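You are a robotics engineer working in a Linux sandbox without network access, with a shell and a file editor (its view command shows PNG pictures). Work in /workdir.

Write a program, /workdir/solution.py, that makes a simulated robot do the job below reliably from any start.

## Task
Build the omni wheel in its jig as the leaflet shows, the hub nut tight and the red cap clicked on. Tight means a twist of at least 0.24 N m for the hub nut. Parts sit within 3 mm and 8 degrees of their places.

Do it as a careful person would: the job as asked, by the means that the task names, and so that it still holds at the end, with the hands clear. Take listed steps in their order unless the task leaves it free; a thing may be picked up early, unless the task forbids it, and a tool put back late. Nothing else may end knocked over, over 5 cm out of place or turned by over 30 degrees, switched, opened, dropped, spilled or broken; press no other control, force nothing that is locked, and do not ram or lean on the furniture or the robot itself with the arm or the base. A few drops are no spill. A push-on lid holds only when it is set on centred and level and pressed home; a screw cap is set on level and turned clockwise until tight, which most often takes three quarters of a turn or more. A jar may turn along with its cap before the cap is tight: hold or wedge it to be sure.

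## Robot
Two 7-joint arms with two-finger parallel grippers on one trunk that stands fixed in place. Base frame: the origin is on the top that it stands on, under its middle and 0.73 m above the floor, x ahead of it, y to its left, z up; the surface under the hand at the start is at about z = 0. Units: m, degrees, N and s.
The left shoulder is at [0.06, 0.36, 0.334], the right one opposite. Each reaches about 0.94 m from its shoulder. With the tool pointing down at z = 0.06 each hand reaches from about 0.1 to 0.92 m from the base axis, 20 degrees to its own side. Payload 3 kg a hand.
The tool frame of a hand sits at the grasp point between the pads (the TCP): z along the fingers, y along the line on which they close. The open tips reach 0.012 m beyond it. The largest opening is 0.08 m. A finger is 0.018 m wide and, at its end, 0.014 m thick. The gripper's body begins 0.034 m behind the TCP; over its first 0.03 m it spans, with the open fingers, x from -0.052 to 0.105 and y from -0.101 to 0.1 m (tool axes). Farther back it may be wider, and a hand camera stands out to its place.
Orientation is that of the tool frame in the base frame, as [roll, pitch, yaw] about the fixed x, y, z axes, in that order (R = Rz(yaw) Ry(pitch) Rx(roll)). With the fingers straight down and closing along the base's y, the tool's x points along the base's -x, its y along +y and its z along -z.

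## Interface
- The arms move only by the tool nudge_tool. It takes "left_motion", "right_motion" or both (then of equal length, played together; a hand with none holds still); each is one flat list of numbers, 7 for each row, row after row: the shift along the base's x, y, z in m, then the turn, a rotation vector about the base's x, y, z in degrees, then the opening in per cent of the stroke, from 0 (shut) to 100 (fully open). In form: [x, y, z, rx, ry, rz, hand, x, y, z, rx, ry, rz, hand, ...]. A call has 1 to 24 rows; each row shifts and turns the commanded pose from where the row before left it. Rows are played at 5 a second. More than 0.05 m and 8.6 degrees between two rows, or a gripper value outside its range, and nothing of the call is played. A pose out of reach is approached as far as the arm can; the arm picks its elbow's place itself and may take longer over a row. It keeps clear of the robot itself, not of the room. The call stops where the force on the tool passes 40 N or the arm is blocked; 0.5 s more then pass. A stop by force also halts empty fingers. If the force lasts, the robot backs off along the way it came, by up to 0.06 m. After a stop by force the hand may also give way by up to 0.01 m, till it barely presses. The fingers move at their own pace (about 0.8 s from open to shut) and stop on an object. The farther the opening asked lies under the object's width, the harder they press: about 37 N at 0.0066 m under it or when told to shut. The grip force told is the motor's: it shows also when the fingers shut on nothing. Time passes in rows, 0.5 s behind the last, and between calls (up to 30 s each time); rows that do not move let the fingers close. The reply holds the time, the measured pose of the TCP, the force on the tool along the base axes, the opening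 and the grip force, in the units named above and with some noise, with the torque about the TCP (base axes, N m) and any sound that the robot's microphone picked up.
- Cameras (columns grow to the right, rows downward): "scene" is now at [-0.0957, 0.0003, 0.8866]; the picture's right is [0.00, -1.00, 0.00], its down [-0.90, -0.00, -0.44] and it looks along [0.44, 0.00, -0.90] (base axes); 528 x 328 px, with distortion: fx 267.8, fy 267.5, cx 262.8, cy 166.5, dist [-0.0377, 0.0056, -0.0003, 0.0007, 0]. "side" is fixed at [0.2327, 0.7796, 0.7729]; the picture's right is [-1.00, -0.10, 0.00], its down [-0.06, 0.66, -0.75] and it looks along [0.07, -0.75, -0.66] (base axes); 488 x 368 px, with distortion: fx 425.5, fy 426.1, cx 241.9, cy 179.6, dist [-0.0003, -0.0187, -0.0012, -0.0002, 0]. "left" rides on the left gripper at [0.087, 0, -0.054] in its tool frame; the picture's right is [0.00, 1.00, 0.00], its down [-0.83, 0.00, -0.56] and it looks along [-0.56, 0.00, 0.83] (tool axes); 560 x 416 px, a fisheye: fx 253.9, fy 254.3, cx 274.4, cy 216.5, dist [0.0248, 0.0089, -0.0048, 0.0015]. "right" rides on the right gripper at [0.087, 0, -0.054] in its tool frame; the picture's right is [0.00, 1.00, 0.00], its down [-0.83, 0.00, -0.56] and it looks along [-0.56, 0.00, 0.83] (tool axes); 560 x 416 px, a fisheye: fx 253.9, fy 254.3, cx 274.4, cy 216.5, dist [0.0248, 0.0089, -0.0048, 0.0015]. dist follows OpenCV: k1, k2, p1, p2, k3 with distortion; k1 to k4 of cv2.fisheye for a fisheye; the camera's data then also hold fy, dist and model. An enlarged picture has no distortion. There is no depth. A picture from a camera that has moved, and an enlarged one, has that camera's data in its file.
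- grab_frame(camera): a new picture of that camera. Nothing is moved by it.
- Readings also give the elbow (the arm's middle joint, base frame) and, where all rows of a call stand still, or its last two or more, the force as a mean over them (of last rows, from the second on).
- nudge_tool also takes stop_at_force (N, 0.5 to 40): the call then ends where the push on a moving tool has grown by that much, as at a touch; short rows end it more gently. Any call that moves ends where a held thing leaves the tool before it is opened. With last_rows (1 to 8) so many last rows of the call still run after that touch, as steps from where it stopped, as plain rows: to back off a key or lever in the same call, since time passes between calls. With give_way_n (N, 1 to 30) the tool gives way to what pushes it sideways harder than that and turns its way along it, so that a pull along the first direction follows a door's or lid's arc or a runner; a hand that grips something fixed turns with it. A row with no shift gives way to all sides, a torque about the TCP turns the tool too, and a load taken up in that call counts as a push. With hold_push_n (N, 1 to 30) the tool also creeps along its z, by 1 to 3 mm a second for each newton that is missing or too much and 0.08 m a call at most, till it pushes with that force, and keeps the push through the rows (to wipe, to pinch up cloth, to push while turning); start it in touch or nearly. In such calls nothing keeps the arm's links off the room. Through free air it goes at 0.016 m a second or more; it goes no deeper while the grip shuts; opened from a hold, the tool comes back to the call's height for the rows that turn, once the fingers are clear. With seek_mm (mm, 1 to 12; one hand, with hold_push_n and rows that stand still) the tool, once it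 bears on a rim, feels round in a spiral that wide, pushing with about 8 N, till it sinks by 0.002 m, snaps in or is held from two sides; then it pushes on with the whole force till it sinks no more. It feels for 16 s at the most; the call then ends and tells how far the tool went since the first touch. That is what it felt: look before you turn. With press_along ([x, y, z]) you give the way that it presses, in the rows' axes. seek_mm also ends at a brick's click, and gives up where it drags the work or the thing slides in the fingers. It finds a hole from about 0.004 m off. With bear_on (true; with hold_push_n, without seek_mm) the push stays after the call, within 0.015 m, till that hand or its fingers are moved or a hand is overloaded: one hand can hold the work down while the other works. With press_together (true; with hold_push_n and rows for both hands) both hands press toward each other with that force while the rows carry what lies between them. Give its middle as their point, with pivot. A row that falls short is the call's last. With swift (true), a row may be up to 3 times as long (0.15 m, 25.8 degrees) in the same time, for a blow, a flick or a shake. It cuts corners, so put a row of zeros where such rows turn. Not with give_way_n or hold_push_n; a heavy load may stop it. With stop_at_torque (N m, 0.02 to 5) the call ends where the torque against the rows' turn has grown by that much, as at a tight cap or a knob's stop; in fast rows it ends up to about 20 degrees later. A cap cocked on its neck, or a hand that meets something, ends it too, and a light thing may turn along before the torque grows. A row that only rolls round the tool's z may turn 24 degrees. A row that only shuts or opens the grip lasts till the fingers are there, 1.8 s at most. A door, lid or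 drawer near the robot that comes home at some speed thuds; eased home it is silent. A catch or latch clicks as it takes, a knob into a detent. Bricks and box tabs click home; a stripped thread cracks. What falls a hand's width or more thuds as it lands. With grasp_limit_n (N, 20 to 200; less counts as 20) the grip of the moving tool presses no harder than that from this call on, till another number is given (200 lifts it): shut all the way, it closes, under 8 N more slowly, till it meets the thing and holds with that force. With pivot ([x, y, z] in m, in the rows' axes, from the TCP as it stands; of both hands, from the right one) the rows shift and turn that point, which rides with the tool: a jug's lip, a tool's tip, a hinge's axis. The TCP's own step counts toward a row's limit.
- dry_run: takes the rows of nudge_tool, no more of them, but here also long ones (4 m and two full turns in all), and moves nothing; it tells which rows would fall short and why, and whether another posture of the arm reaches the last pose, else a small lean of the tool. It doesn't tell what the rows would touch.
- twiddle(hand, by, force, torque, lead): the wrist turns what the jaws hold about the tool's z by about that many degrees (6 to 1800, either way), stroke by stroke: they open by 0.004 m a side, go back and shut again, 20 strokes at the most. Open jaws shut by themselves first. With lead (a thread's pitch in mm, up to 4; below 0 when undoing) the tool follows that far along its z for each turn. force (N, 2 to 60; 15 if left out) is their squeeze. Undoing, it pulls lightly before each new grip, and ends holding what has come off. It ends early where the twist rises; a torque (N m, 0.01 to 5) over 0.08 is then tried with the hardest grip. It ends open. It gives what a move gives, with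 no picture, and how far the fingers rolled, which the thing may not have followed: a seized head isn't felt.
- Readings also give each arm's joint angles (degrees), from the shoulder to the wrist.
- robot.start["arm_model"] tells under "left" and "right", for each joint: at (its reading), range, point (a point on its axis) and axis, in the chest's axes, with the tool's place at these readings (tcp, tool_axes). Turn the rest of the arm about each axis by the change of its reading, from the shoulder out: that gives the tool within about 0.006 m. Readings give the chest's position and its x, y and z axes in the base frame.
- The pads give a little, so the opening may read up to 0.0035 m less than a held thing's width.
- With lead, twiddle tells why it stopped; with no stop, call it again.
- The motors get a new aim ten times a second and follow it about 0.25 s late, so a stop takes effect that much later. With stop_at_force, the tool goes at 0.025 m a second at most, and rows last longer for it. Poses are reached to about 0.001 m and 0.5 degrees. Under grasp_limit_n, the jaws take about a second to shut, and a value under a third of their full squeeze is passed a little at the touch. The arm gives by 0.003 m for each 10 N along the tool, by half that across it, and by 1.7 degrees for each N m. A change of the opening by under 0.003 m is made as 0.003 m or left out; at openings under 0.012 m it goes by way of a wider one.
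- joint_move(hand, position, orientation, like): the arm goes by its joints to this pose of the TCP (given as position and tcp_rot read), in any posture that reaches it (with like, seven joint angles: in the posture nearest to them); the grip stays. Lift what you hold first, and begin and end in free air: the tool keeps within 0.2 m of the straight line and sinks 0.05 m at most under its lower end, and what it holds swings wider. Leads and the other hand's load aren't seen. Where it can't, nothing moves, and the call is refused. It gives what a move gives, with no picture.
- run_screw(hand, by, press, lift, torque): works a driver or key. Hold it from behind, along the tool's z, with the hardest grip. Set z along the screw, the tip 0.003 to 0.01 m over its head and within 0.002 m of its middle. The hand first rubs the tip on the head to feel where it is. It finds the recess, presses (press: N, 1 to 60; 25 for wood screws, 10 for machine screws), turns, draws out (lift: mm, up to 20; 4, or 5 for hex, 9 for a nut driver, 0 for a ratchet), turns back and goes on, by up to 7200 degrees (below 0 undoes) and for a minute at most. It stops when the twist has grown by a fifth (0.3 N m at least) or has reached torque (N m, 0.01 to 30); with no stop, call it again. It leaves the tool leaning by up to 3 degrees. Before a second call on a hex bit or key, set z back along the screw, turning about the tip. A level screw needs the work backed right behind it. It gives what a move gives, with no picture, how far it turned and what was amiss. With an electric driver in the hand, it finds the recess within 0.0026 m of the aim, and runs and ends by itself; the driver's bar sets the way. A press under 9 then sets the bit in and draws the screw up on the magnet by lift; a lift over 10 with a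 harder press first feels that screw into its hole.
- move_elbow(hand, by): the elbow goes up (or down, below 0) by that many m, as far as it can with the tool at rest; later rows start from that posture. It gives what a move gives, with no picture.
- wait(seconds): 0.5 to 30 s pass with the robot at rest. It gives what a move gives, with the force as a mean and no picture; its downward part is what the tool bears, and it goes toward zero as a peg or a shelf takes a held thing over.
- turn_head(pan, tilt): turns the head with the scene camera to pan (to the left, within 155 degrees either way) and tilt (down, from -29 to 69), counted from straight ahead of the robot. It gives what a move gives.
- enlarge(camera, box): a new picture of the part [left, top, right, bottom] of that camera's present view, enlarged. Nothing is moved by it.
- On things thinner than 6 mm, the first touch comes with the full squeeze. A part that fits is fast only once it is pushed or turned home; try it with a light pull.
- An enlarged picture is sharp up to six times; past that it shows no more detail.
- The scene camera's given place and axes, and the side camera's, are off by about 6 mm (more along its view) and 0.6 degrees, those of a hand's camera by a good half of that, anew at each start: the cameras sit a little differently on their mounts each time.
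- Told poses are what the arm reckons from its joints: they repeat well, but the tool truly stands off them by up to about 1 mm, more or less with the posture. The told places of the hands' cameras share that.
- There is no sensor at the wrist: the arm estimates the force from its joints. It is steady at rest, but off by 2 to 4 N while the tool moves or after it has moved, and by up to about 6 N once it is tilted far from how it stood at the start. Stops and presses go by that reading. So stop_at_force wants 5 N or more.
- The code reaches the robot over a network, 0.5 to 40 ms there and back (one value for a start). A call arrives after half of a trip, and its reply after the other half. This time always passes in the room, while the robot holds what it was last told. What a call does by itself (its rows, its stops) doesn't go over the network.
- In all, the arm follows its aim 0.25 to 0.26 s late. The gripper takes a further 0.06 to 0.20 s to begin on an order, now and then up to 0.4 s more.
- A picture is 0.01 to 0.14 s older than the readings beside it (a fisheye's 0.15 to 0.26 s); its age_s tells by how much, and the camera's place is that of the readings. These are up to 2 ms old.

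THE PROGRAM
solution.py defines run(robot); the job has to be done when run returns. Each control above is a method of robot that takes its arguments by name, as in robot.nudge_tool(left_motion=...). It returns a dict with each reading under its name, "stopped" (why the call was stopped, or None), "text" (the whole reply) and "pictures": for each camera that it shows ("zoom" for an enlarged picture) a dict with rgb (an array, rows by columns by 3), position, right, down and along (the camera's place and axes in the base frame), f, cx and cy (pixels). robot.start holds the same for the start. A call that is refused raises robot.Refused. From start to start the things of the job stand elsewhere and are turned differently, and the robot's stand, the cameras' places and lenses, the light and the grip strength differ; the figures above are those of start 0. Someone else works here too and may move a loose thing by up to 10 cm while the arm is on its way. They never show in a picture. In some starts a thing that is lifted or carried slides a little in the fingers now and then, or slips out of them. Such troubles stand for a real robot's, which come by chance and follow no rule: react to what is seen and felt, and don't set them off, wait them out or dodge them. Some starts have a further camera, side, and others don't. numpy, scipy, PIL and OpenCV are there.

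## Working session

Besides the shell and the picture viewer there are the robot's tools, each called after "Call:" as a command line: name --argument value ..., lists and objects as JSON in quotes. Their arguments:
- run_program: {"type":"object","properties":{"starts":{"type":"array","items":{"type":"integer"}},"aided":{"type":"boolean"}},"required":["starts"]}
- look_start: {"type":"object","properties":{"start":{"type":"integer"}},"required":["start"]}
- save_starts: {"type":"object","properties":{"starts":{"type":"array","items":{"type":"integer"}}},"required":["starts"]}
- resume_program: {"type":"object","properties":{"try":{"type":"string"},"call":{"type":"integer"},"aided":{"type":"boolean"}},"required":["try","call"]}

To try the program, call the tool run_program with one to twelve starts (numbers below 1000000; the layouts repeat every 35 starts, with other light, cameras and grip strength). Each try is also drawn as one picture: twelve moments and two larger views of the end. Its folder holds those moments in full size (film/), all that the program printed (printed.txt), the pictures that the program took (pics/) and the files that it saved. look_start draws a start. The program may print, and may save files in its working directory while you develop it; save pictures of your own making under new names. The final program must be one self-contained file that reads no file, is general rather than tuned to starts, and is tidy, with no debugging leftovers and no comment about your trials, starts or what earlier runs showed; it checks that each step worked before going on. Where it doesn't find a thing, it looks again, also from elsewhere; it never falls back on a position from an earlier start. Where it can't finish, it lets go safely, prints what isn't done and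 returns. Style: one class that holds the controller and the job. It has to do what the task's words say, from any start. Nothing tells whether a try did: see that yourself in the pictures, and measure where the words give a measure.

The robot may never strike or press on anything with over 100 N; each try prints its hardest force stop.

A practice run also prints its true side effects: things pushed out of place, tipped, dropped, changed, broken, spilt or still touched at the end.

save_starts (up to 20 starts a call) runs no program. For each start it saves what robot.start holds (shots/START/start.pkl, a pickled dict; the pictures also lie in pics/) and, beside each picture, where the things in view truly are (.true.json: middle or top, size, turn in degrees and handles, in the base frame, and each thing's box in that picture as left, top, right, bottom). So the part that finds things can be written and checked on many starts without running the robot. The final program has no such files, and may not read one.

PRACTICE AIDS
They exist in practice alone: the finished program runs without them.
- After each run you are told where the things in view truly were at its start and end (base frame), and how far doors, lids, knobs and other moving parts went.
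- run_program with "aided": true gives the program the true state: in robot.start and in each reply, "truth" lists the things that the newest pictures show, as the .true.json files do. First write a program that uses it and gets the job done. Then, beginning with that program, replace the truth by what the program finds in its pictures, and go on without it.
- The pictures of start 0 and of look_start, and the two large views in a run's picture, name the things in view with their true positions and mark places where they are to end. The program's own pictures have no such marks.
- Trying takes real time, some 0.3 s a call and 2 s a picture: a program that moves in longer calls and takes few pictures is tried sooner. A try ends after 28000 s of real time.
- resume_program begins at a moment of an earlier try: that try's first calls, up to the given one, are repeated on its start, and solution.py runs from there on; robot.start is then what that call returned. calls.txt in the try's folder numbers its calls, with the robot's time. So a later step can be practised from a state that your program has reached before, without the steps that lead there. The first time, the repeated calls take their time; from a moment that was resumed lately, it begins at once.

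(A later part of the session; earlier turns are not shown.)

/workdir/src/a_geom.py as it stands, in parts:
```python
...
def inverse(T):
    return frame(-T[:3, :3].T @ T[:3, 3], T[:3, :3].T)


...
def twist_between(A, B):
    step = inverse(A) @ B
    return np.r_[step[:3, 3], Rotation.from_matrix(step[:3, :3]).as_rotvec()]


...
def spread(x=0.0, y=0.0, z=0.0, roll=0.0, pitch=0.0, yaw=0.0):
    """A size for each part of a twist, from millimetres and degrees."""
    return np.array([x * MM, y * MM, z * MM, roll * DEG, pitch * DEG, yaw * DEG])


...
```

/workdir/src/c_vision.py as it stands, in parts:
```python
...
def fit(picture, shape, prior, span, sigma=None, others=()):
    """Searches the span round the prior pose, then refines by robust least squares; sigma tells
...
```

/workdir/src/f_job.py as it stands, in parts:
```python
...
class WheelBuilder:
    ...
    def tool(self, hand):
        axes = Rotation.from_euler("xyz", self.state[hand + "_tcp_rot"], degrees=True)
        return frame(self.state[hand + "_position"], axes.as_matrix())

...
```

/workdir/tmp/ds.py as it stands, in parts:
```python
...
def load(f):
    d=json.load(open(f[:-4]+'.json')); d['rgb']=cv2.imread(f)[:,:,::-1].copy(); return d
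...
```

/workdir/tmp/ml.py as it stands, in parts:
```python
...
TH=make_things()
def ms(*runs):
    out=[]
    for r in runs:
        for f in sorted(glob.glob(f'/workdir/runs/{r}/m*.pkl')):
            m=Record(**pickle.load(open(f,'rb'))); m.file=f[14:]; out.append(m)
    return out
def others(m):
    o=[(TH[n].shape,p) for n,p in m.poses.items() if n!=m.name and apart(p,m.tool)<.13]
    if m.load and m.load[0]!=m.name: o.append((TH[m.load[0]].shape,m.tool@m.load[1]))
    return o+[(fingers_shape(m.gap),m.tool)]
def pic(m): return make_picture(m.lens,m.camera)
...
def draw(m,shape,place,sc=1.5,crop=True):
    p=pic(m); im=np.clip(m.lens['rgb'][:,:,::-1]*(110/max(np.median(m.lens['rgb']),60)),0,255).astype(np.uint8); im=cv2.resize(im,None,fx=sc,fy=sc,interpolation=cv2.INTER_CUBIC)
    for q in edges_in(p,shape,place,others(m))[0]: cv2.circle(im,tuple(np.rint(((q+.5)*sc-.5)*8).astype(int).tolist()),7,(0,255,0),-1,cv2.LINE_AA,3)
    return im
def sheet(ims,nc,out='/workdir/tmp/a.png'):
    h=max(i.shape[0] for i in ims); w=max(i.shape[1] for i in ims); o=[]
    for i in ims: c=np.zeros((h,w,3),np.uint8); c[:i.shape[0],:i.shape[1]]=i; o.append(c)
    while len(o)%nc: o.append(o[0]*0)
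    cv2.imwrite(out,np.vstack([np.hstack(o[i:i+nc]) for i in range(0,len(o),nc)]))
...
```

```bash
cd /workdir && grep -v "hits\|stopped: stopped" runs/018_start24/log.txt | cut -c1-170 | head -60; echo; grep -v "hits" runs/018_start34/log.txt | cut -c1-170 | sed -n '12,50p'; tail -n 22 runs/018_start34/log.txt | cut -c1-200
```

```text
  28.7    see jig (333.1 -0.8 -4.7 | -0.2 0.1 -0.1) off [-0.3 -3.6 -4.7 -0.2 0.1 -0.1] score 0.79 cover 1.00
  34.3    see jig (330.7 2.6 -4.6 | -0.1 0.1 0.0) off [-2.5 3.4 -4.6 -0.1 0.1 0.1] score 0.78 cover 1.00
  40.0    see jig (327.7 -1.8 -3.7 | -0.1 0.5 -0.1) off [-3 -4.3 -3.7 -0.1 0.5 -0.1] score 0.80 cover 1.00
  44.7    see jig (331.8 -2.8 -4.3 | -0.4 0.4 -0.0) off [4.1 -1 -4.3 -0.4 0.4 0] score 0.82 cover 1.00
   chi [0.9 0.9 1.6 1. ]
  44.7 calibrated left [2.5 2.6 -3.4 -0.1 0.1 0] (330.2 -0.3 0.0 | 0.0 0.0 -0.0)
  56.3    see jig (328.7 3.0 2.2 | 0.0 -0.1 0.4) off [-1.6 3.2 2.2 0 -0.1 0.4] score 0.72 cover 1.00
  61.9    see jig (331.8 0.5 1.8 | -0.3 -0.2 0.5) off [3.1 -2.4 1.8 -0.3 -0.2 0.1] score 0.73 cover 1.00
  67.8    see jig (328.1 -2.8 2.4 | -0.4 0.6 0.4) off [-3.7 -3.3 2.4 -0.4 0.6 -0.1] score 0.81 cover 1.00
  72.5    see jig (326.9 1.2 2.8 | 0.1 0.6 0.4) off [-1.2 4 2.8 0.1 0.6 -0] score 0.80 cover 1.00
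   chi [2.  1.3 1.1 1.3]
  72.5 calibrated right [0.8 0.1 3.1 -0.2 -0 -0] (329.4 -0.2 0.0 | 0.0 0.0 0.4)
  86.3 dump 0
  86.3 STEP hub
  86.3    options left 0.59 1.43
  86.3    options left 0.88 3.08
  86.3    options left 1.02 3.13
  86.3    options right 0.54 1.18
  86.3    options right 1.04 3.85
  86.3    options right 0.75 2.39
  86.3 pick hub right (441.8 -130.6 68.0 | -180.0 0.0 177.9) [31 5.3 0 148 -0 26.7 33.1] 1.18
  98.7    see hub (441.2 -131.5 0.3 | 0.1 0.0 -1.7) off [-0.5 -1 0.3 0.1 0 0.4] score 0.63 cover 1.00
 103.5    see hub (441.4 -131.9 0.3 | 0.1 0.0 -1.6) off [0.2 -0.4 0 0 -0 0.1] score 0.76 cover 1.00
 104.7    gap 15.80 42.10
 107.1 fit hub right (329.4 -0.2 76.0 | 180.0 0.0 -179.6) [53.2 8.5 -0 147.2 0 24.3 52.8] 0.16
 109.7    see hub (329.8 -0.1 43.4 | -0.1 -1.1 0.8) off [0.7 -0.5 0.3 -0.2 -1 0.3] score 0.55 cover 0.99
 109.7    see jig (329.8 -0.2 0.1 | 0.0 -0.0 0.4) off [0.4 -0.1 0.1 0 -0 0] score 0.71 cover 0.84
 113.3    peck 0 height 7.42 err [0.3 0.3] [-0.9 -2 0.6]
 115.4    peck 1 height 7.62 err [0.4 0.4] [-0.9 -2.7 0.3]
 117.4    peck 2 height 7.62 err [-0.1 0.5] [-1.2 -1.7 0.9]
 119.4    peck 3 height 7.62 err [-0.1 -0.1] [-1.9 -0.8 0.6]
 121.4    peck 4 height 7.72 err [0.1 0.8] [-1.8 -2 1.3]
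 123.5    peck 5 height 7.62 err [-0.4 -0.2] [-0.5 -1 -0.3]
 125.4    peck 6 height 7.72 err [0.5 0.1] [-0.8 -0.8 -1.8]
 127.2    peck 7 height 7.72 err [-0.1 0.6] [-0.7 -1.3 -1.1]
 129.9    see hub (325.8 -0.5 39.9 | -0.1 4.7 -0.0) off [-3.9 0.1 -3.2 0.1 4.8 -0.3] score 0.44 cover 0.89
 129.9    see jig (329.8 -0.1 0.2 | 0.0 0.1 0.5) off [-0 0.2 0.1 0 0.1 0] score 0.71 cover 0.81
 133.3    peck 0 height 11.30 err [0.1 0] [-2 -2.1 0.3]
 135.2    peck 1 height 11.10 err [-0 -0.1] [-0.8 -1.3 -0.2]
 136.9    peck 2 height 12.30 err [-0 0.1] [0.8 -0.3 -2.6]
 138.9    peck 3 height 11.10 err [0.1 -0.7] [-0.9 -0.3 -0.7]
 140.8    peck 4 height 11.00 err [0.4 -0.1] [-1.2 -3 -1.3]
 142.7    peck 5 height 11.00 err [-0.5 -0.2] [0.6 -1.8 0]
 144.5    peck 6 height 11.30 err [0.8 -0.2] [-0.3 -0.5 0.3]
 146.4    peck 7 height 12.90 err [-0.2 0.5] [-0.1 -2.5 -3]
 149.1    see hub (328.1 -0.3 44.6 | -0.1 0.9 0.5) off [-1.1 0.1 1.1 -0 0.6 0.1] score 0.49 cover 0.89
 149.1    see jig (329.6 -0.1 0.4 | 0.0 0.0 0.5) off [-0.2 -0 0.2 -0 -0 -0] score 0.69 cover 0.84
 152.9    peck 0 height 11.83 err [-0.3 -0.1] [-0.9 -0.4 1.7]
 154.8    peck 1 height 11.73 err [-0.2 -0.2] [-0.8 -0.2 0.8]
 156.7    peck 2 height 11.83 err [-0.1 -0.1] [-1.3 -1.5 0]
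 158.6    peck 3 height 11.73 err [-0 -0.3] [-0.9 -1.1 1.2]
 160.4    peck 4 height 11.93 err [0.9 -0] [-1.7 -2.9 1.3]
 162.3    peck 5 height 11.73 err [-0.7 -0.2] [-2.2 -0.9 3.2]
 164.2    peck 6 height 11.73 err [0.8 -0.2] [-3.2 -0.2 2.6]
 166.1    peck 7 height 11.83 err [-0 -0] [-2.1 -2.7 1.1]
 167.8 FAILED the hub does not go in

  72.1 calibrated right [-0.4 -0.9 -3.7 0 0.2 0.1] (329.8 -0.0 0.0 | 0.0 0.0 0.2)
  73.3 dump 0
  73.3 STEP hub
  73.3    options left 0.54 1.20
  73.3    options left 1.05 3.78
  73.3    options left 0.75 2.45
  73.3    options right 0.18 0.65
  73.3    options right 1.01 3.01
  73.3    options right 0.65 2.32
  73.3 pick hub right (451.1 69.8 68.0 | -180.0 -0.0 -173.0) [47.7 22.6 -0 120.7 0 36.6 40.7] 0.65
  78.0    see hub (449.6 68.7 0.0 | 0.0 -0.0 5.6) off [-1.5 -1 0 0 -0 -1.3] score 0.72 cover 1.00
  82.9    see hub (450.3 69.0 -0.1 | 0.1 0.0 6.0) off [0.6 0.2 -0.1 0 0 0.4] score 0.77 cover 1.00
  84.2    gap 15.80 35.40
  86.6      stopped: stopped in row 3 (right hand): the held thing left the tool; the commanded pose is now the measured one
  86.6 LOST hub (449.3 68.4 127.9 | 180.0 -0.1 -174.5)
  94.3    options left 0.54 1.19
  94.3    options left 1.05 3.78
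  94.3    options left 0.75 2.43
  94.3    options right 0.54 1.23
  94.3    options right 1.04 3.15
  94.3    options right 0.75 2.46
  94.3 pick hub left (448.1 72.6 68.0 | -180.0 -0.0 -175.5) [36.5 10.1 -0 140.9 0 29 41] 1.19
 110.0    see hub (447.5 71.5 -0.1 | 0.1 -0.0 3.8) off [-0.7 -1.1 -0.1 0.1 -0 -0.7] score 0.71 cover 1.00
 114.9    see hub (447.8 71.8 0.1 | 0.1 -0.0 3.8) off [0.3 0.2 0.2 0 0 -0] score 0.76 cover 1.00
 116.6    gap 15.80 35.30
 119.1 fit hub left (329.8 -0.0 76.0 | -180.0 0.0 -179.8) [53.2 8.6 -0 147.1 0 24.3 53.3] 0.15
 121.5    see hub (329.7 0.0 42.8 | -0.0 0.0 0.5) off [0.8 0.2 0.2 0.2 -0.2 0.4] score 0.76 cover 0.95
 121.5    see jig (330.9 0.1 0.0 | 0.0 -0.0 0.2) off [1.1 0.1 0 0 -0 0.1] score 0.77 cover 0.83
 126.1      stopped: stopped in row 7 (left hand): touch
 126.1    peck 0 height -0.09 err [-0.2 0] [3 0.6 1.7]
 129.4    see hub (331.4 0.1 7.9 | 0.2 -0.4 0.1) off [0.5 0.1 -0.2 0.2 -0.4 -0.1] score 0.73 cover 0.93
 130.6 dump 1
 130.6 STEP blue carrier
 130.6    options left 0.92 6.12
 130.6    options right 1.33 2.28
 130.6 pick blue carrier right (115.0 143.6 21.5 | -180.0 0.0 -86.1) [74.1 20 8.8 135.7 -7.2 24.7 -5] 2.28
 140.9    see blue carrier (123.4 156.5 0.3 | 0.0 -0.0 7.6) off [9.2 12.3 0.3 0 -0 3.7] score 0.16 cover 1.00
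 148.6    options left 1.33
 148.6    options right 1.33
 489.3    see roller 1 (219.0 -305.3 19.9 | 0.1 -0.2 -112.9) off [0.9 -0.2 0.3 0 -0 -0.1] score 0.59 cover 0.87
 490.6    gap 37.00 34.90
 493.0 fit roller 1 left (360.6 -29.9 84.8 | -180.0 20.0 -45.3) [41.8 15.1 10.2 122.9 -0.4 62 -173] 0.56
 498.6    see roller 1 (361.0 -29.8 147.3 | 0.1 -0.1 135.0) off [-0.2 -0.7 0.6 0.2 -0 0.1] score 0.87 cover 0.79
 498.6    see yellow carrier (331.3 0.1 54.1 | 0.1 0.2 135.3) off [0 -0.3 -0.3 0.1 0.1 0.6] score 0.88 cover 0.85
 505.2    peck 0 height -1.20 err [-0.1 -0.2] [0.7 1.8 5]
 508.3    see roller 1 (360.9 -29.3 66.3 | -0.1 0.2 135.2) off [0.2 0.1 -0.4 -0.2 0 -0.1] score 0.78 cover 0.75
 509.4 dump 11
 509.4 STEP roller 4 of the yellow carrier
 509.4    options left 0.44
 509.4    options left 1.03
 509.4    options left 1.18
 509.4    options left 1.55
 509.4    options left 1.64
 509.4    options left 1.70
 509.4    options right 0.47
 509.4    options right 0.73
 509.4    options right 0.40
 509.4    options right 0.40
 509.4    options right 0.40
 509.4    options right 0.45
 509.4 FAILED no hand reaches the part
```

```bash
cd /workdir && sed -n '/STEP nut/,$p' runs/018_start12/log.txt | cut -c1-170; sed -n '/STEP yellow cover/,/peck 1 height 1/p' runs/018_start6/log.txt | grep -v "stopped: stopped" | cut -c1-170 | head -50
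```

```text
 654.8 STEP nut
 654.8    options left None
 654.8    options right 0.19 1.18
 654.8 pick nut right (293.0 -135.0 14.0 | 180.0 0.0 -164.8) [44 2 -0 168.9 0 9.2 28.8] 1.18
 654.8      via right (331.2 62.9 160.0 | -180.0 0.1 -149.9)
 662.6    see nut (291.5 -138.4 0.1 | 0.0 0.0 0.2) off [-1.5 -3.4 0.1 0 0 0] score 0.86 cover 1.00
 667.3    see nut (291.9 -138.7 0.4 | 0.1 0.0 15.2) off [0.3 -0.4 0.4 0 0 0] score 0.75 cover 1.00
 668.5    gap 35.20 27.90
 670.9 fit nut right (278.8 249.7 103.6 | 179.8 0.2 -135.6) [69.8 29.3 0.5 105 -0.2 45.5 25.9] 0.49
 676.2    see nut (279.4 250.8 139.9 | 0.6 0.1 44.6) off [0.5 -0.1 -0.1 0.2 0.2 0] score 0.82 cover 1.00
 676.2    see hub (278.7 250.0 7.6 | 0.2 0.0 -0.2) off [-0 -0.2 -0 -0 -0 0.4] score 0.75 cover 0.22
 680.1    peck 0 height 9.78 err [0.4 0.2] [2 2.6 2.7]
 681.5      stopped: stopped in row 3 (right hand): touch
 681.5    touch at 9.68 [1.6 1.6 1.4]
 732.9    twiddle (279.3 249.2 111.3 | -179.4 0.7 -135.7) 720.00 6
 733.9    see nut (280.0 249.8 96.1 | 0.3 0.0 44.6) off [1.1 -0.8 -1.2 0.1 0.2 -0] score 0.78 cover 1.00
 786.7    twiddle (279.9 249.4 106.7 | -179.8 0.4 -136.1) 720.00 6
 787.8    see nut (280.0 249.6 93.2 | 0.3 -0.0 44.6) off [0.9 -0.9 -0.9 0.1 0.1 -0] score 0.77 cover 1.00
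 849.1      stopped: the twist at the wrist rose to the torque asked for
 849.1    twiddle (279.7 249.4 104.6 | 179.9 0.6 -76.4) 678.00 7
 850.1    see nut (280.0 250.1 90.2 | 0.1 0.3 44.6) off [1.2 -0.5 -1 -0.1 0.5 -0] score 0.79 cover 1.00
 860.7       twist 0.12 0.08 -0.20 34.30
 862.4       twist 0.23 0.16 0.20 34.30
 864.1       twist 0.21 0.15 0.10 34.30
 865.9       twist 0.19 0.14 0.30 34.30
 867.6       twist 0.20 0.14 0.40 34.30
 869.3       twist 0.33 0.23 0.30 34.30
 871.0       twist 0.30 0.23 0.50 34.30
 872.8       twist 0.46 0.38 0.70 34.30
 876.9    see nut (279.9 249.9 89.8 | 0.2 0.0 44.6) off [1 -0.6 0.2 0 0.2 -0] score 0.80 cover 1.00
 878.0 dump 14
 878.0 STEP cap
 878.0    options left None
 878.0    options right 0.27 0.57
 878.0 pick cap right (397.9 -51.3 15.0 | 180.0 0.0 -164.8) [42.4 15.5 0 145 -0 19.5 27.2] 0.57
 878.0      via right (361.0 111.3 160.0 | -179.9 -0.2 -148.6)
 883.0    see cap (398.8 -54.9 -0.3 | 0.0 -0.0 0.2) off [0.8 -3.6 -0.3 0 -0 0] score 0.69 cover 1.00
 887.8    see cap (399.3 -54.8 -0.1 | 0.0 -0.0 15.2) off [0.5 -0.1 0.2 0 -0 -0] score 0.65 cover 1.00
 888.9    gap 25.00 28.10
 891.4 fit cap right (279.9 249.9 117.6 | -180.0 0.0 -135.4) [70.2 29.1 -0 104.6 0 46.3 25.6] 0.40
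 895.3    see cap (280.0 250.1 142.8 | -0.2 -0.2 44.6) off [0.4 -0.1 0.3 -0.1 -0.1 -0] score 0.66 cover 0.79
 895.3    see nut (279.7 250.0 90.0 | 0.1 -0.0 44.6) off [0 0.2 0.4 0.1 -0 -0] score 0.81 cover 1.00
 899.0    peck 0 height 6.82 err [-0.2 0.3] [-0.2 1.2 1]
 900.4      stopped: stopped in row 4 (right hand): touch
 900.4    touch at 5.82 [0.9 2.6 0.2]
 904.1      SOUND heard: snap snap
 904.1    press -0.08 [-0.4 -3.4 18.8]
 907.8    see cap (279.6 249.9 102.6 | 0.3 -0.4 44.5) off [-0.1 0.1 -0.4 0.2 -0.4 0] score 0.71 cover 1.00
 464.8 STEP yellow cover
 464.8    options left 0.21 0.51
 464.8    options right 0.47 1.19
 464.8 pick yellow cover left (453.4 300.0 23.5 | 180.0 -0.0 12.9) [8.7 7.6 0 156.2 -0 16.2 -158.5] 0.51
 464.8      via left (467.8 87.1 300.0 | -179.9 -0.0 -15.9) (453.4 300.0 110.0 | 180.0 -0.0 12.9)
 468.0      other posture left [8.7 2.4 0 156.7 -0 20.9 -158.5] [20.9 2.5 -11.8 156.6 1.6 21 -159.5]
 471.1    see yellow cover (457.1 299.9 -0.3 | -0.0 -0.0 12.4) off [3.5 -0.9 -0.3 -0 -0 -0.4] score 0.90 cover 1.00
 475.9    see yellow cover (457.1 300.1 -0.2 | 0.0 0.0 -167.6) off [-0.1 -0.3 0.1 0 0 -0.1] score 0.86 cover 0.79
 477.6    gap 31.20 24.90
 480.0 fit yellow cover left (329.6 -100.2 93.1 | -179.7 -0.0 -44.1) [59.6 11.5 0.1 130.4 -0.6 38.1 -164] 0.35
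 480.0      via left (438.3 181.9 194.2 | -173.9 -7.9 4.6)
 484.8    see yellow cover (329.4 -99.3 145.0 | 0.1 -0.0 136.0) off [1 -0.4 0.3 0.3 0.1 0.2] score 0.84 cover 0.74
 484.8    see hub (331.0 -100.1 8.2 | 0.2 0.2 -90.0) off [0.2 1.1 0 -0.1 -0 -0.8] score 0.56 cover 0.43
 492.0    peck 0 height 5.30 err [0.1 -0.5] [0.8 -1 1.6]
 494.0    peck 1 height 4.30 err [0.2 -0.1] [0.8 -0.1 -0.4]
 496.3    peck 2 height 2.90 err [0.1 -0.3] [0 -0.7 0.1]
 498.2    peck 3 height 3.00 err [0 -0.3] [0.6 -1.1 0.6]
 500.4    peck 4 height 2.90 err [0.1 0.1] [1.7 -0.3 -0.1]
 502.6    peck 5 height 0.00 err [-0.7 -0.2] [0.1 -1.1 1.5]
 505.7    see yellow cover (329.9 -99.4 69.8 | 0.1 0.2 135.0) off [1.3 -0 0.1 0.4 0.1 -0] score 0.83 cover 0.95
 506.9 dump 13
 506.9 STEP nut
 506.9    options left 0.13
 506.9    options right 0.43
 506.9 pick nut right (187.3 -349.6 28.2 | 180.0 -56.0 -179.4) [2.6 4.5 0 166.3 1.8 65.2 0.3] 9.33
 520.6    see nut (187.0 -348.9 -0.0 | 0.0 0.0 0.6) off [-0.3 0.7 -0 0 0 -0] score 0.92 cover 1.00
 525.3    see nut (187.2 -348.6 0.2 | 0.0 0.0 0.6) off [0.2 0.4 0.2 0 0 0] score 0.89 cover 1.00
 526.5    gap 14.70 25.10
 529.0 set down nut (180.0 -160.0 0.0 | 0.0 0.0 0.0) [60.2 12.5 15.2 152.8 -28.1 70.8 -5] 1.03
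 529.0      via right (168.4 -257.2 105.6 | -171.3 -61.2 -118.0)
 540.0    options left 0.48 1.21
 540.0    options right 0.32 4.60
 540.0 pick nut left (179.9 -159.6 14.0 | 180.0 0.0 89.9) [77 23.8 -0 130.3 0 26 -13.1] 1.21
 553.2    see nut (180.5 -160.6 0.2 | -0.0 -0.0 104.9) off [-1.2 -0.3 0.2 -0 -0 -0] score 0.78 cover 1.00
 558.0    see nut (180.1 -160.9 0.0 | 0.0 0.0 -90.1) off [0.3 -0.4 -0.1 0 0 -0] score 0.78 cover 1.00
 559.7    gap 34.20 25.20
 562.1 fit nut left (330.7 -100.4 104.2 | 179.8 -0.1 105.0) [59.6 13.3 -0 130.5 -0.5 36.2 -15] 0.18
 562.1      via left (258.3 -137.9 160.0 | 179.9 -0.1 97.5)
 565.4    see nut (330.5 -96.7 142.6 | 0.2 1.0 -74.9) off [-3.2 -0.1 2.1 0.1 0.8 0] score 0.34 cover 0.90
 565.4    see hub (331.9 -100.1 8.2 | 0.2 0.2 -89.8) off [0 0.9 -0 -0 0 0.1] score 0.45 cover 0.32
 569.7    peck 0 height 11.89 err [0.3 -0.4] [1.3 -0.4 0.8]
 571.9    peck 1 height 11.79 err [0.6 -0.8] [0.5 -0.3 0.1]
```

```bash
cd /workdir && cat tmp/mm.py; ls runs/018_start24/v* | tail -n 9; ls runs/018_start6/v* | tail -n 6; python3 tmp/mm.py tmp/a.png 3 0.9 runs/018_start24/v0*_109_hub.jpg runs/018_start24/v*_129_hub.jpg runs/018_start24/v*_149_hub.jpg runs/018_start34/v*_121_hub.jpg runs/018_start6/v*_565_nut.jpg runs/018_start12/v*_676_nut.jpg
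```

```text
import sys,cv2,numpy as np
# usage: mm.py out ncols scale files...
out=sys.argv[1]; nc=int(sys.argv[2]); sc=float(sys.argv[3]); fs=sys.argv[4:]
ims=[cv2.imread(f) for f in fs]
h=max(i.shape[0] for i in ims); w=max(i.shape[1] for i in ims)
o=[]
for f,i in zip(fs,ims):
    c=np.zeros((h,w,3),np.uint8); c[:i.shape[0],:i.shape[1]]=i
    c=cv2.resize(c,None,fx=sc,fy=sc,interpolation=cv2.INTER_AREA if sc<1 else cv2.INTER_CUBIC)
    cv2.putText(c,f.split('/')[-1][:-4],(3,12),0,0.4,(0,255,0),1); o.append(c)
while len(o)%nc: o.append(o[0]*0)
cv2.imwrite(out,np.vstack([np.hstack(o[i:i+nc]) for i in range(0,len(o),nc)]))
runs/018_start24/v008_72_jig.jpg
runs/018_start24/v009_98_hub.jpg
runs/018_start24/v010_103_hub.jpg
runs/018_start24/v011_109_hub.jpg
runs/018_start24/v012_109_jig.jpg
runs/018_start24/v013_129_hub.jpg
runs/018_start24/v014_129_jig.jpg
runs/018_start24/v015_149_hub.jpg
runs/018_start24/v016_149_jig.jpg
runs/018_start6/v086_565_nut.jpg
runs/018_start6/v087_565_hub.jpg
runs/018_start6/v088_586_nut.jpg
runs/018_start6/v089_586_hub.jpg
runs/018_start6/v090_607_nut.jpg
runs/018_start6/v091_607_hub.jpg
```

View /workdir/tmp/a.png

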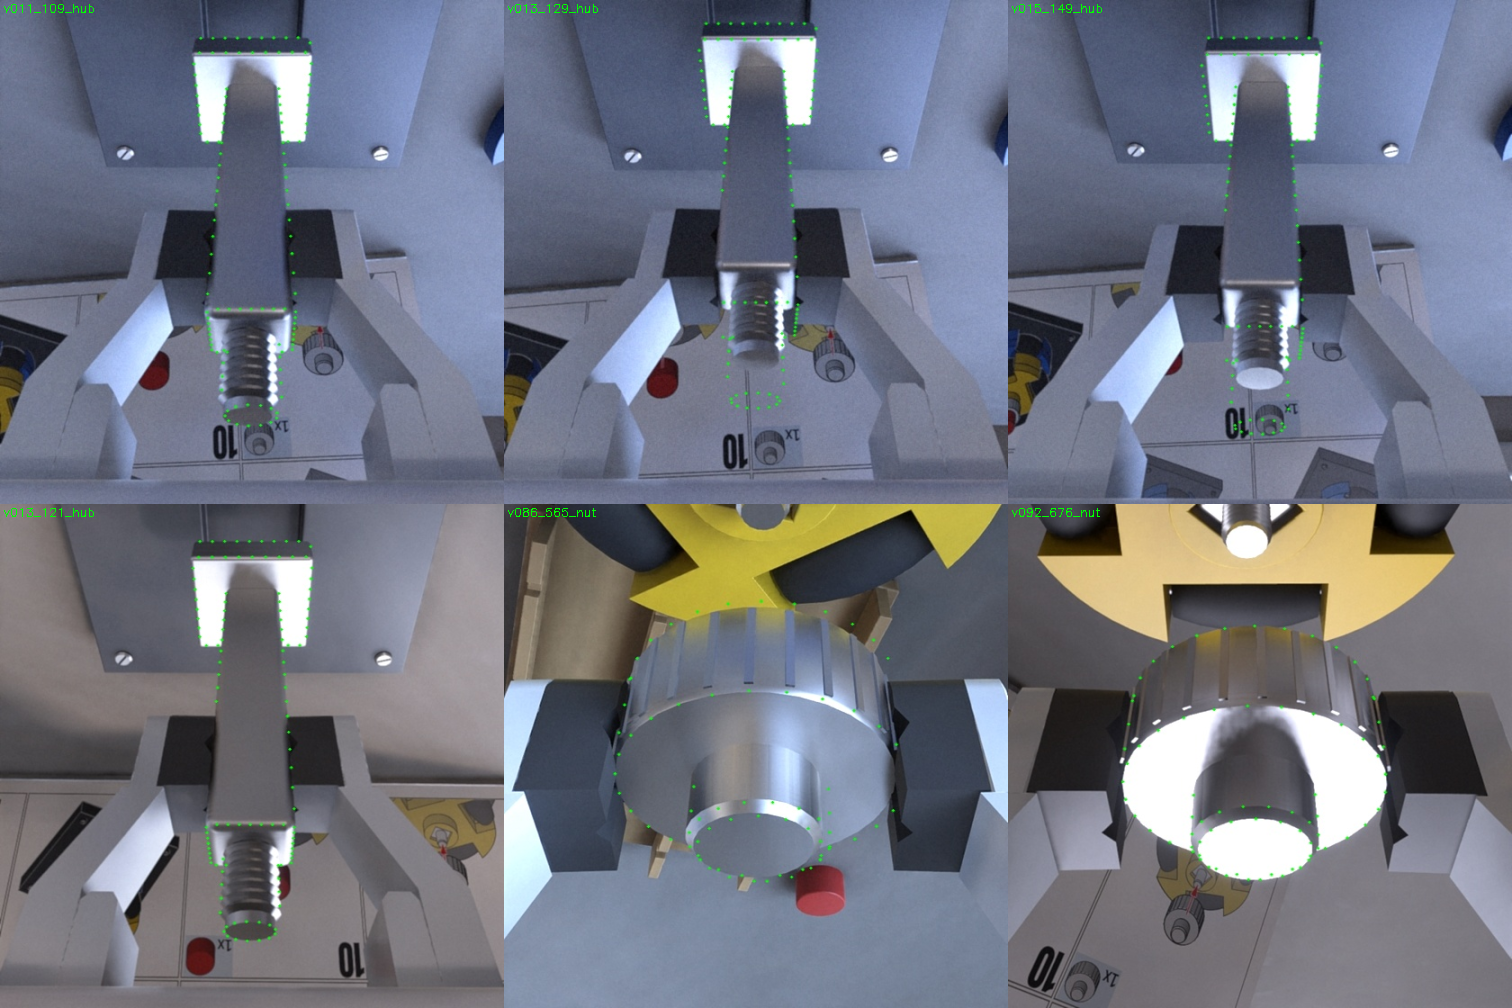

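```bash
cd /workdir && cat > tmp/s1.py <<'E'
exec(open('tmp/ml.py').read())
ims=[]
for m in ms('018_start24','018_start6','018_start34','018_start12','016_start26'):
    if m.load and m.load[0]==m.name:
        t=TH[m.name]; g=t.grips[0]
        if m.name.startswith('roller'): continue
        nominal=m.tool@inverse(g.pose); t0=time.time()
        s=fit(pic(m),t.shape,nominal,spread(12,0,12,0,14,0),spread(12,.5,12,1,14,2*(t.shape.period>0)),others(m))
        print(m.file,m.name,'old %.2f'%m.score,(twist_between(nominal,m.pose)/spread(*[1]*6)).round(1),'new %.2f'%s.score,(twist_between(nominal,s.pose)/spread(*[1]*6)).round(1),'%.1fs'%(time.time()-t0))
        if m.score<.6: ims.append(draw(m,t.shape,s.pose,.9))
sheet(ims,3)
E
python3 tmp/s1.py
```

```text
018_start24/m011.pkl hub old 0.55 [ 0.2 -0.4  0.2 -0.2 -1.   0.3] new 0.49 [ 9.7  0.2 -3.7  0.3 -2.1  0.3] 0.2s
018_start24/m013.pkl hub old 0.44 [-3.6 -1.  -2.8 -0.2  3.9 -0. ] new 0.51 [  7.8   0.3 -13.8   0.4  -0.2   0.5] 0.2s
018_start24/m015.pkl hub old 0.49 [-4.4 -1.1 -1.7 -0.3  4.5 -0. ] new 0.45 [  0.6   0.1 -13.4   0.2   9.5   1.2] 0.2s
018_start6/m011.pkl hub old 0.82 [-23.8   0.8   1.6   0.3  19.4   0.3] new 0.51 [ 0.   0.  -9.7  0.3 17.2  2.2] 0.1s
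018_start6/m016.pkl blue carrier old 0.85 [ 0.   0.3  0.3  0.  -0.1 -0.3] new 0.86 [ 0.   0.3  0.3  0.  -0.1 -0.3] 0.1s
018_start6/m045.pkl blue cover old 0.82 [-0.6  0.6 -0.2  0.1  0.1 -0.1] new 0.82 [-0.5  0.5 -0.2  0.   0.1 -0.1] 0.1s
018_start6/m050.pkl yellow carrier old 0.86 [-0.6  0.4  0.2  0.1  0.2 -0.1] new 0.86 [-0.6  0.4  0.2  0.1  0.2 -0.1] 0.1s
018_start6/m079.pkl yellow cover old 0.84 [ 0.5  0.5 -0.   0.4 -0.   0.2] new 0.84 [ 0.5  0.5 -0.   0.3 -0.   0.1] 0.1s
018_start6/m086.pkl nut old 0.34 [-3.5  1.3  2.   0.1  0.7  0.2] new 0.53 [-0.1  0.2  0.1 -0.7 -0.6 -0. ] 0.1s
018_start6/m088.pkl nut old 0.35 [-4.8  1.6  2.8 -0.   1.1  0.2] new 0.47 [ 1.5  0.1 -0.3 -0.7 -2.2 -0. ] 0.1s
018_start6/m090.pkl nut old 0.32 [-7.3  2.2  4.3  0.   2.   0.3] new 0.35 [ 4.4  0.2 -1.9  0.  -2.5  0. ] 0.1s
018_start34/m013.pkl hub old 0.76 [ 0.2 -0.2  0.1  0.1 -0.2  0.4] new 0.74 [ 0.3 -0.1  0.4  0.1 -1.2  0.4] 0.1s
018_start34/m021.pkl blue carrier old 0.86 [ 0.1 -0.2  0.1  0.   0.1  0.1] new 0.86 [ 0.1 -0.2  0.1  0.   0.1  0.2] 0.1s
018_start34/m050.pkl blue cover old 0.80 [ 0.1 -0.3  0.2 -0.   0.2  0.1] new 0.81 [ 0.1 -0.2  0.2  0.   0.2  0.1] 0.1s
018_start34/m055.pkl yellow carrier old 0.88 [ 0.3 -0.3  0.5 -0.1  0.3  0. ] new 0.89 [ 0.2 -0.3  0.5 -0.1  0.3  0. ] 0.2s
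018_start12/m011.pkl hub old 0.66 [ 1.5 -0.1 -0.2  0.2 -0.1  0.2] new 0.58 [ 1.6 -0.1 -0.8  0.1  1.  -0.1] 0.2s
018_start12/m018.pkl blue carrier old 0.88 [-0.  -0.3  0.3  0.   0.1  0. ] new 0.87 [ 0.  -0.4  0.3  0.   0.1 -0. ] 0.1s
018_start12/m047.pkl blue cover old 0.84 [ 0.4 -0.2  0.   0.3  0.1  0.1] new 0.83 [ 0.4 -0.2  0.   0.3  0.1  0.1] 0.1s
018_start12/m056.pkl yellow carrier old 0.89 [-0.  -0.3 -0.6 -0.1  0.2  0.1] new 0.89 [-0.  -0.3 -0.6 -0.1  0.2  0.1] 0.1s
018_start12/m087.pkl yellow cover old 0.84 [ 0.4 -0.3 -0.2  0.1  0.3  0.1] new 0.85 [ 0.4 -0.3 -0.2  0.1  0.3  0.1] 0.1s
018_start12/m092.pkl nut old 0.82 [ 0.8 -0.2  0.4  0.2  0.3 -0. ] new 0.81 [ 0.8 -0.2  0.4  0.2  0.3  0. ] 0.1s
018_start12/m100.pkl cap old 0.66 [ 0.3 -0.2  0.  -0.2 -0.1  0. ] new 0.65 [ 0.3 -0.2  0.  -0.   0.  -0. ] 0.1s
016_start26/m011.pkl hub old 0.72 [-0.1  0.2  0.5  0.1 -1.1 -0. ] new 0.77 [-0.3  0.2  0.3  0.  -0.2  0. ] 0.2s
016_start26/m016.pkl blue carrier old 0.86 [ 0.2  0.2 -0.3  0.1 -0.2 -0. ] new 0.86 [ 0.2  0.2 -0.3  0.1 -0.2 -0. ] 0.1s
016_start26/m045.pkl blue cover old 0.76 [ 0.5 -0.   0.1 -0.   0.  -0. ] new 0.76 [ 0.5 -0.   0.1 -0.   0.  -0. ] 0.1s
016_start26/m050.pkl yellow carrier old 0.86 [ 0.3  0.1 -0.2 -0.  -0.3 -0.1] new 0.86 [ 0.3  0.1 -0.2 -0.  -0.3 -0.1] 0.1s
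016_start26/m079.pkl yellow cover old 0.78 [-0.4 -0.2 -0.1  0.  -0.2 -0.3] new 0.79 [-0.4 -0.2 -0.1  0.  -0.2 -0.2] 0.1s
016_start26/m084.pkl nut old 0.77 [-0.  -0.1  0.1  0.  -0.2  0.1] new 0.77 [-0.  -0.1  0.1  0.  -0.3  0. ] 0.2s
016_start26/m089.pkl cap old 0.76 [ 0.6 -0.1  0.   0.1 -0.6  0. ] new 0.76 [ 0.6 -0.1  0.   0.1 -0.6 -0. ] 0.1s
```

View /workdir/tmp/a.png

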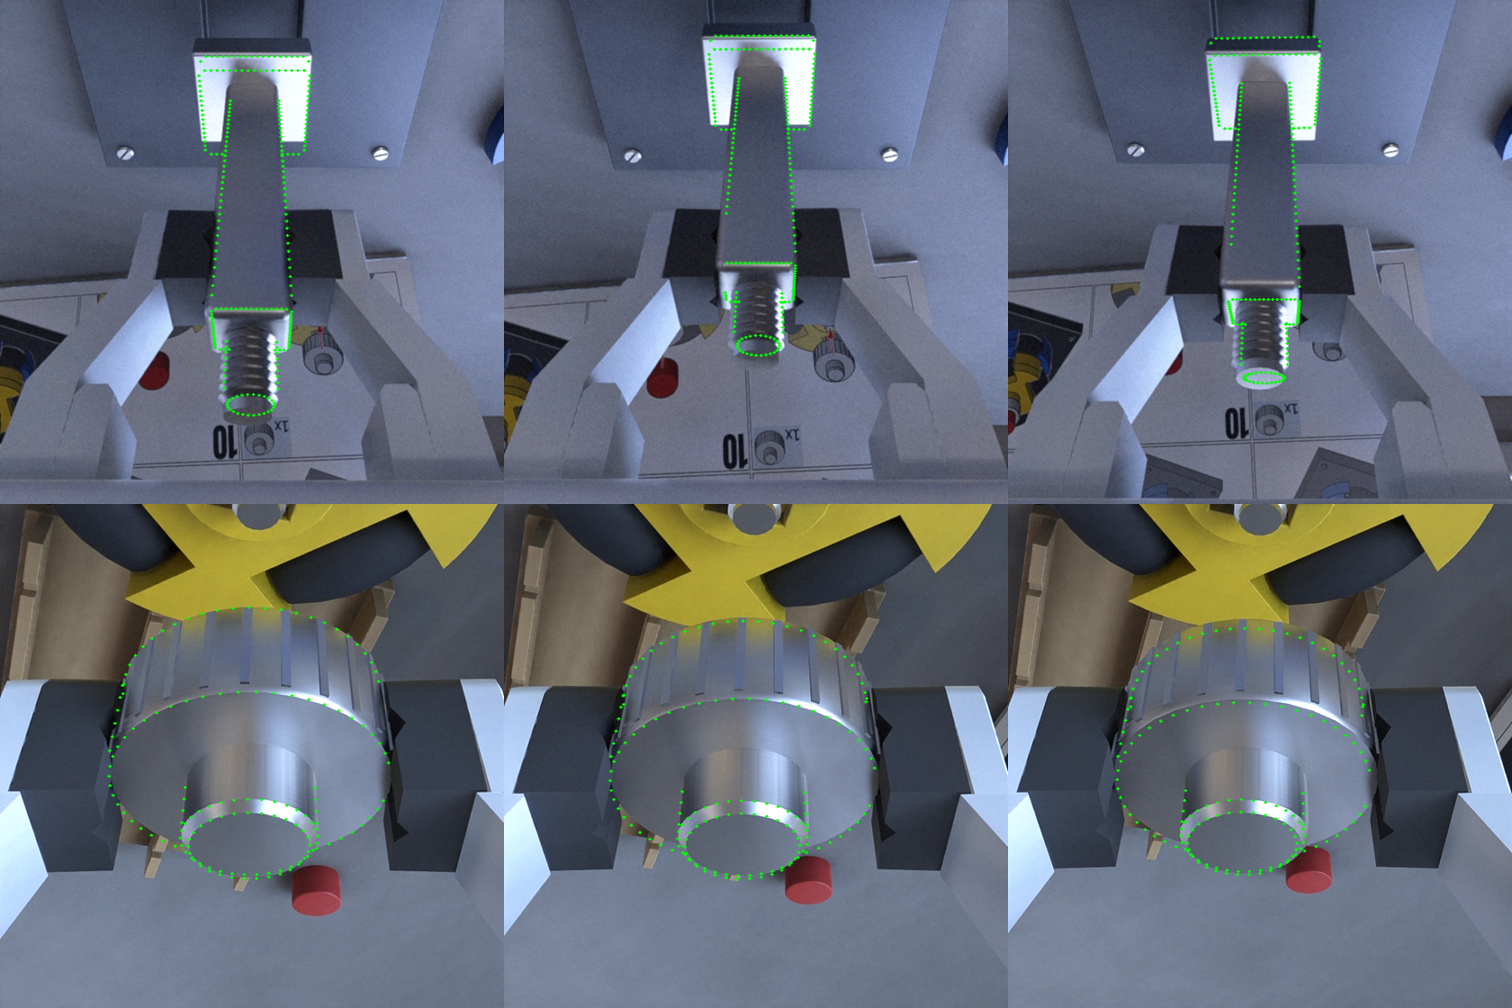

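```bash
cd /workdir && cat > tmp/s1.py <<'E'
exec(open('tmp/ml.py').read())
ims=[]
for m in ms('018_start24','018_start6','018_start34','018_start12','016_start26'):
    if m.load and m.load[0]==m.name:
        t=TH[m.name]; g=t.grips[0]
        if m.name not in ('hub','nut','cap'): continue
        nominal=m.tool@inverse(g.pose); t0=time.time(); o=''
        for sp in (spread(2,1.5,2,0,0,0),spread(4,1.5,4,0,6,0),spread(12,1.5,12,0,14,0)):
            s=fit(pic(m),t.shape,nominal,sp,spread(12,1.5,12,1,14,2*(t.shape.period>0)),others(m)); o+=' | %.2f %s'%(s.score,(twist_between(nominal,s.pose)/spread(*[1]*6)).round(1))
        print(m.file[4:],m.name,'old %.2f'%m.score,o)
        if m.score<.6: ims.append(draw(m,t.shape,s.pose,.9))
sheet(ims,3)
E
python3 tmp/s1.py
```

```text
start24/m011.pkl hub old 0.55  | 0.76 [ 0.2 -0.4 -0.4  0.2  0.4  0.4] | 0.76 [ 0.2 -0.4 -0.4  0.2  0.4  0.4] | 0.76 [ 0.2 -0.4 -0.4  0.2  0.4  0.4]
start24/m013.pkl hub old 0.44  | 0.39 [-0.5 -0.7  1.   0.1 -0.   0.1] | 0.46 [-3.  -0.9 -3.8 -0.1  3.7 -0.1] | 0.72 [-0.5 -0.6 -7.4  0.  -0.6  0.6]
start24/m015.pkl hub old 0.49  | 0.45 [ 0.5 -0.9 -0.7 -0.2 -0.4 -0.2] | 0.53 [-2.9 -1.  -3.9 -0.3  3.9  0.3] | 0.78 [-0.4 -0.6 -7.7  0.1 -0.2  0.5]
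start6/m011.pkl hub old 0.82  | 0.36 [-1.9  0.8  1.2 -0.3 -0.1  0.5] | 0.43 [-0.  -0.1 -5.7  0.3  9.5  0.7] | 0.58 [-14.4  -0.5  -4.3   0.1  19.2   0.8]
start6/m086.pkl nut old 0.34  | 0.80 [-0.2  0.5 -0.1  0.1 -0.   0. ] | 0.80 [-0.2  0.5 -0.1  0.1 -0.   0. ] | 0.80 [-0.2  0.5 -0.1  0.1  0.   0. ]
start6/m088.pkl nut old 0.35  | 0.79 [-0.2  0.6 -0.1  0.2  0.1  0. ] | 0.79 [-0.2  0.6 -0.1  0.2  0.1  0. ] | 0.80 [-0.2  0.6 -0.1  0.2  0.1  0. ]
start6/m090.pkl nut old 0.32  | 0.79 [-0.2  0.6 -0.   0.2  0.1  0. ] | 0.79 [-0.2  0.6 -0.   0.2  0.1  0. ] | 0.79 [-0.2  0.6 -0.   0.2  0.1  0. ]
start34/m013.pkl hub old 0.76  | 0.76 [ 0.2 -0.1  0.1  0.1 -0.2  0.4] | 0.76 [ 0.2 -0.1  0.1  0.1 -0.2  0.4] | 0.76 [ 0.2 -0.1  0.1  0.1 -0.2  0.4]
start12/m011.pkl hub old 0.66  | 0.75 [ 0.7 -0.1 -0.3  0.2 -0.7  0.1] | 0.74 [ 0.2 -0.1  0.   0.2  0.4  0.2] | 0.74 [ 0.2 -0.1  0.   0.2  0.3  0.2]
start12/m092.pkl nut old 0.82  | 0.81 [ 0.8 -0.2  0.4  0.2  0.3  0. ] | 0.81 [ 0.8 -0.2  0.4  0.2  0.3  0. ] | 0.81 [ 0.8 -0.2  0.4  0.1  0.3 -0. ]
start12/m100.pkl cap old 0.66  | 0.64 [ 0.3 -0.2  0.  -0.1 -0.   0. ] | 0.64 [ 0.3 -0.2  0.  -0.  -0.   0. ] | 0.64 [ 0.4 -0.2  0.  -0.1 -0.1  0. ]
start26/m011.pkl hub old 0.72  | 0.76 [-0.3  0.2  0.3  0.  -0.2  0. ] | 0.77 [-0.3  0.2  0.3  0.  -0.2  0.1] | 0.76 [-0.3  0.2  0.3  0.  -0.2  0. ]
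start26/m084.pkl nut old 0.77  | 0.77 [-0.  -0.1  0.1  0.  -0.3  0. ] | 0.77 [-0.  -0.1  0.1  0.  -0.3  0. ] | 0.77 [ 0.  -0.1  0.1  0.  -0.3  0. ]
start26/m089.pkl cap old 0.76  | 0.76 [ 0.6 -0.1  0.   0.1 -0.6  0. ] | 0.77 [ 0.6 -0.1  0.   0.1 -0.6 -0. ] | 0.76 [ 0.6 -0.1  0.   0.1 -0.6 -0. ]
```

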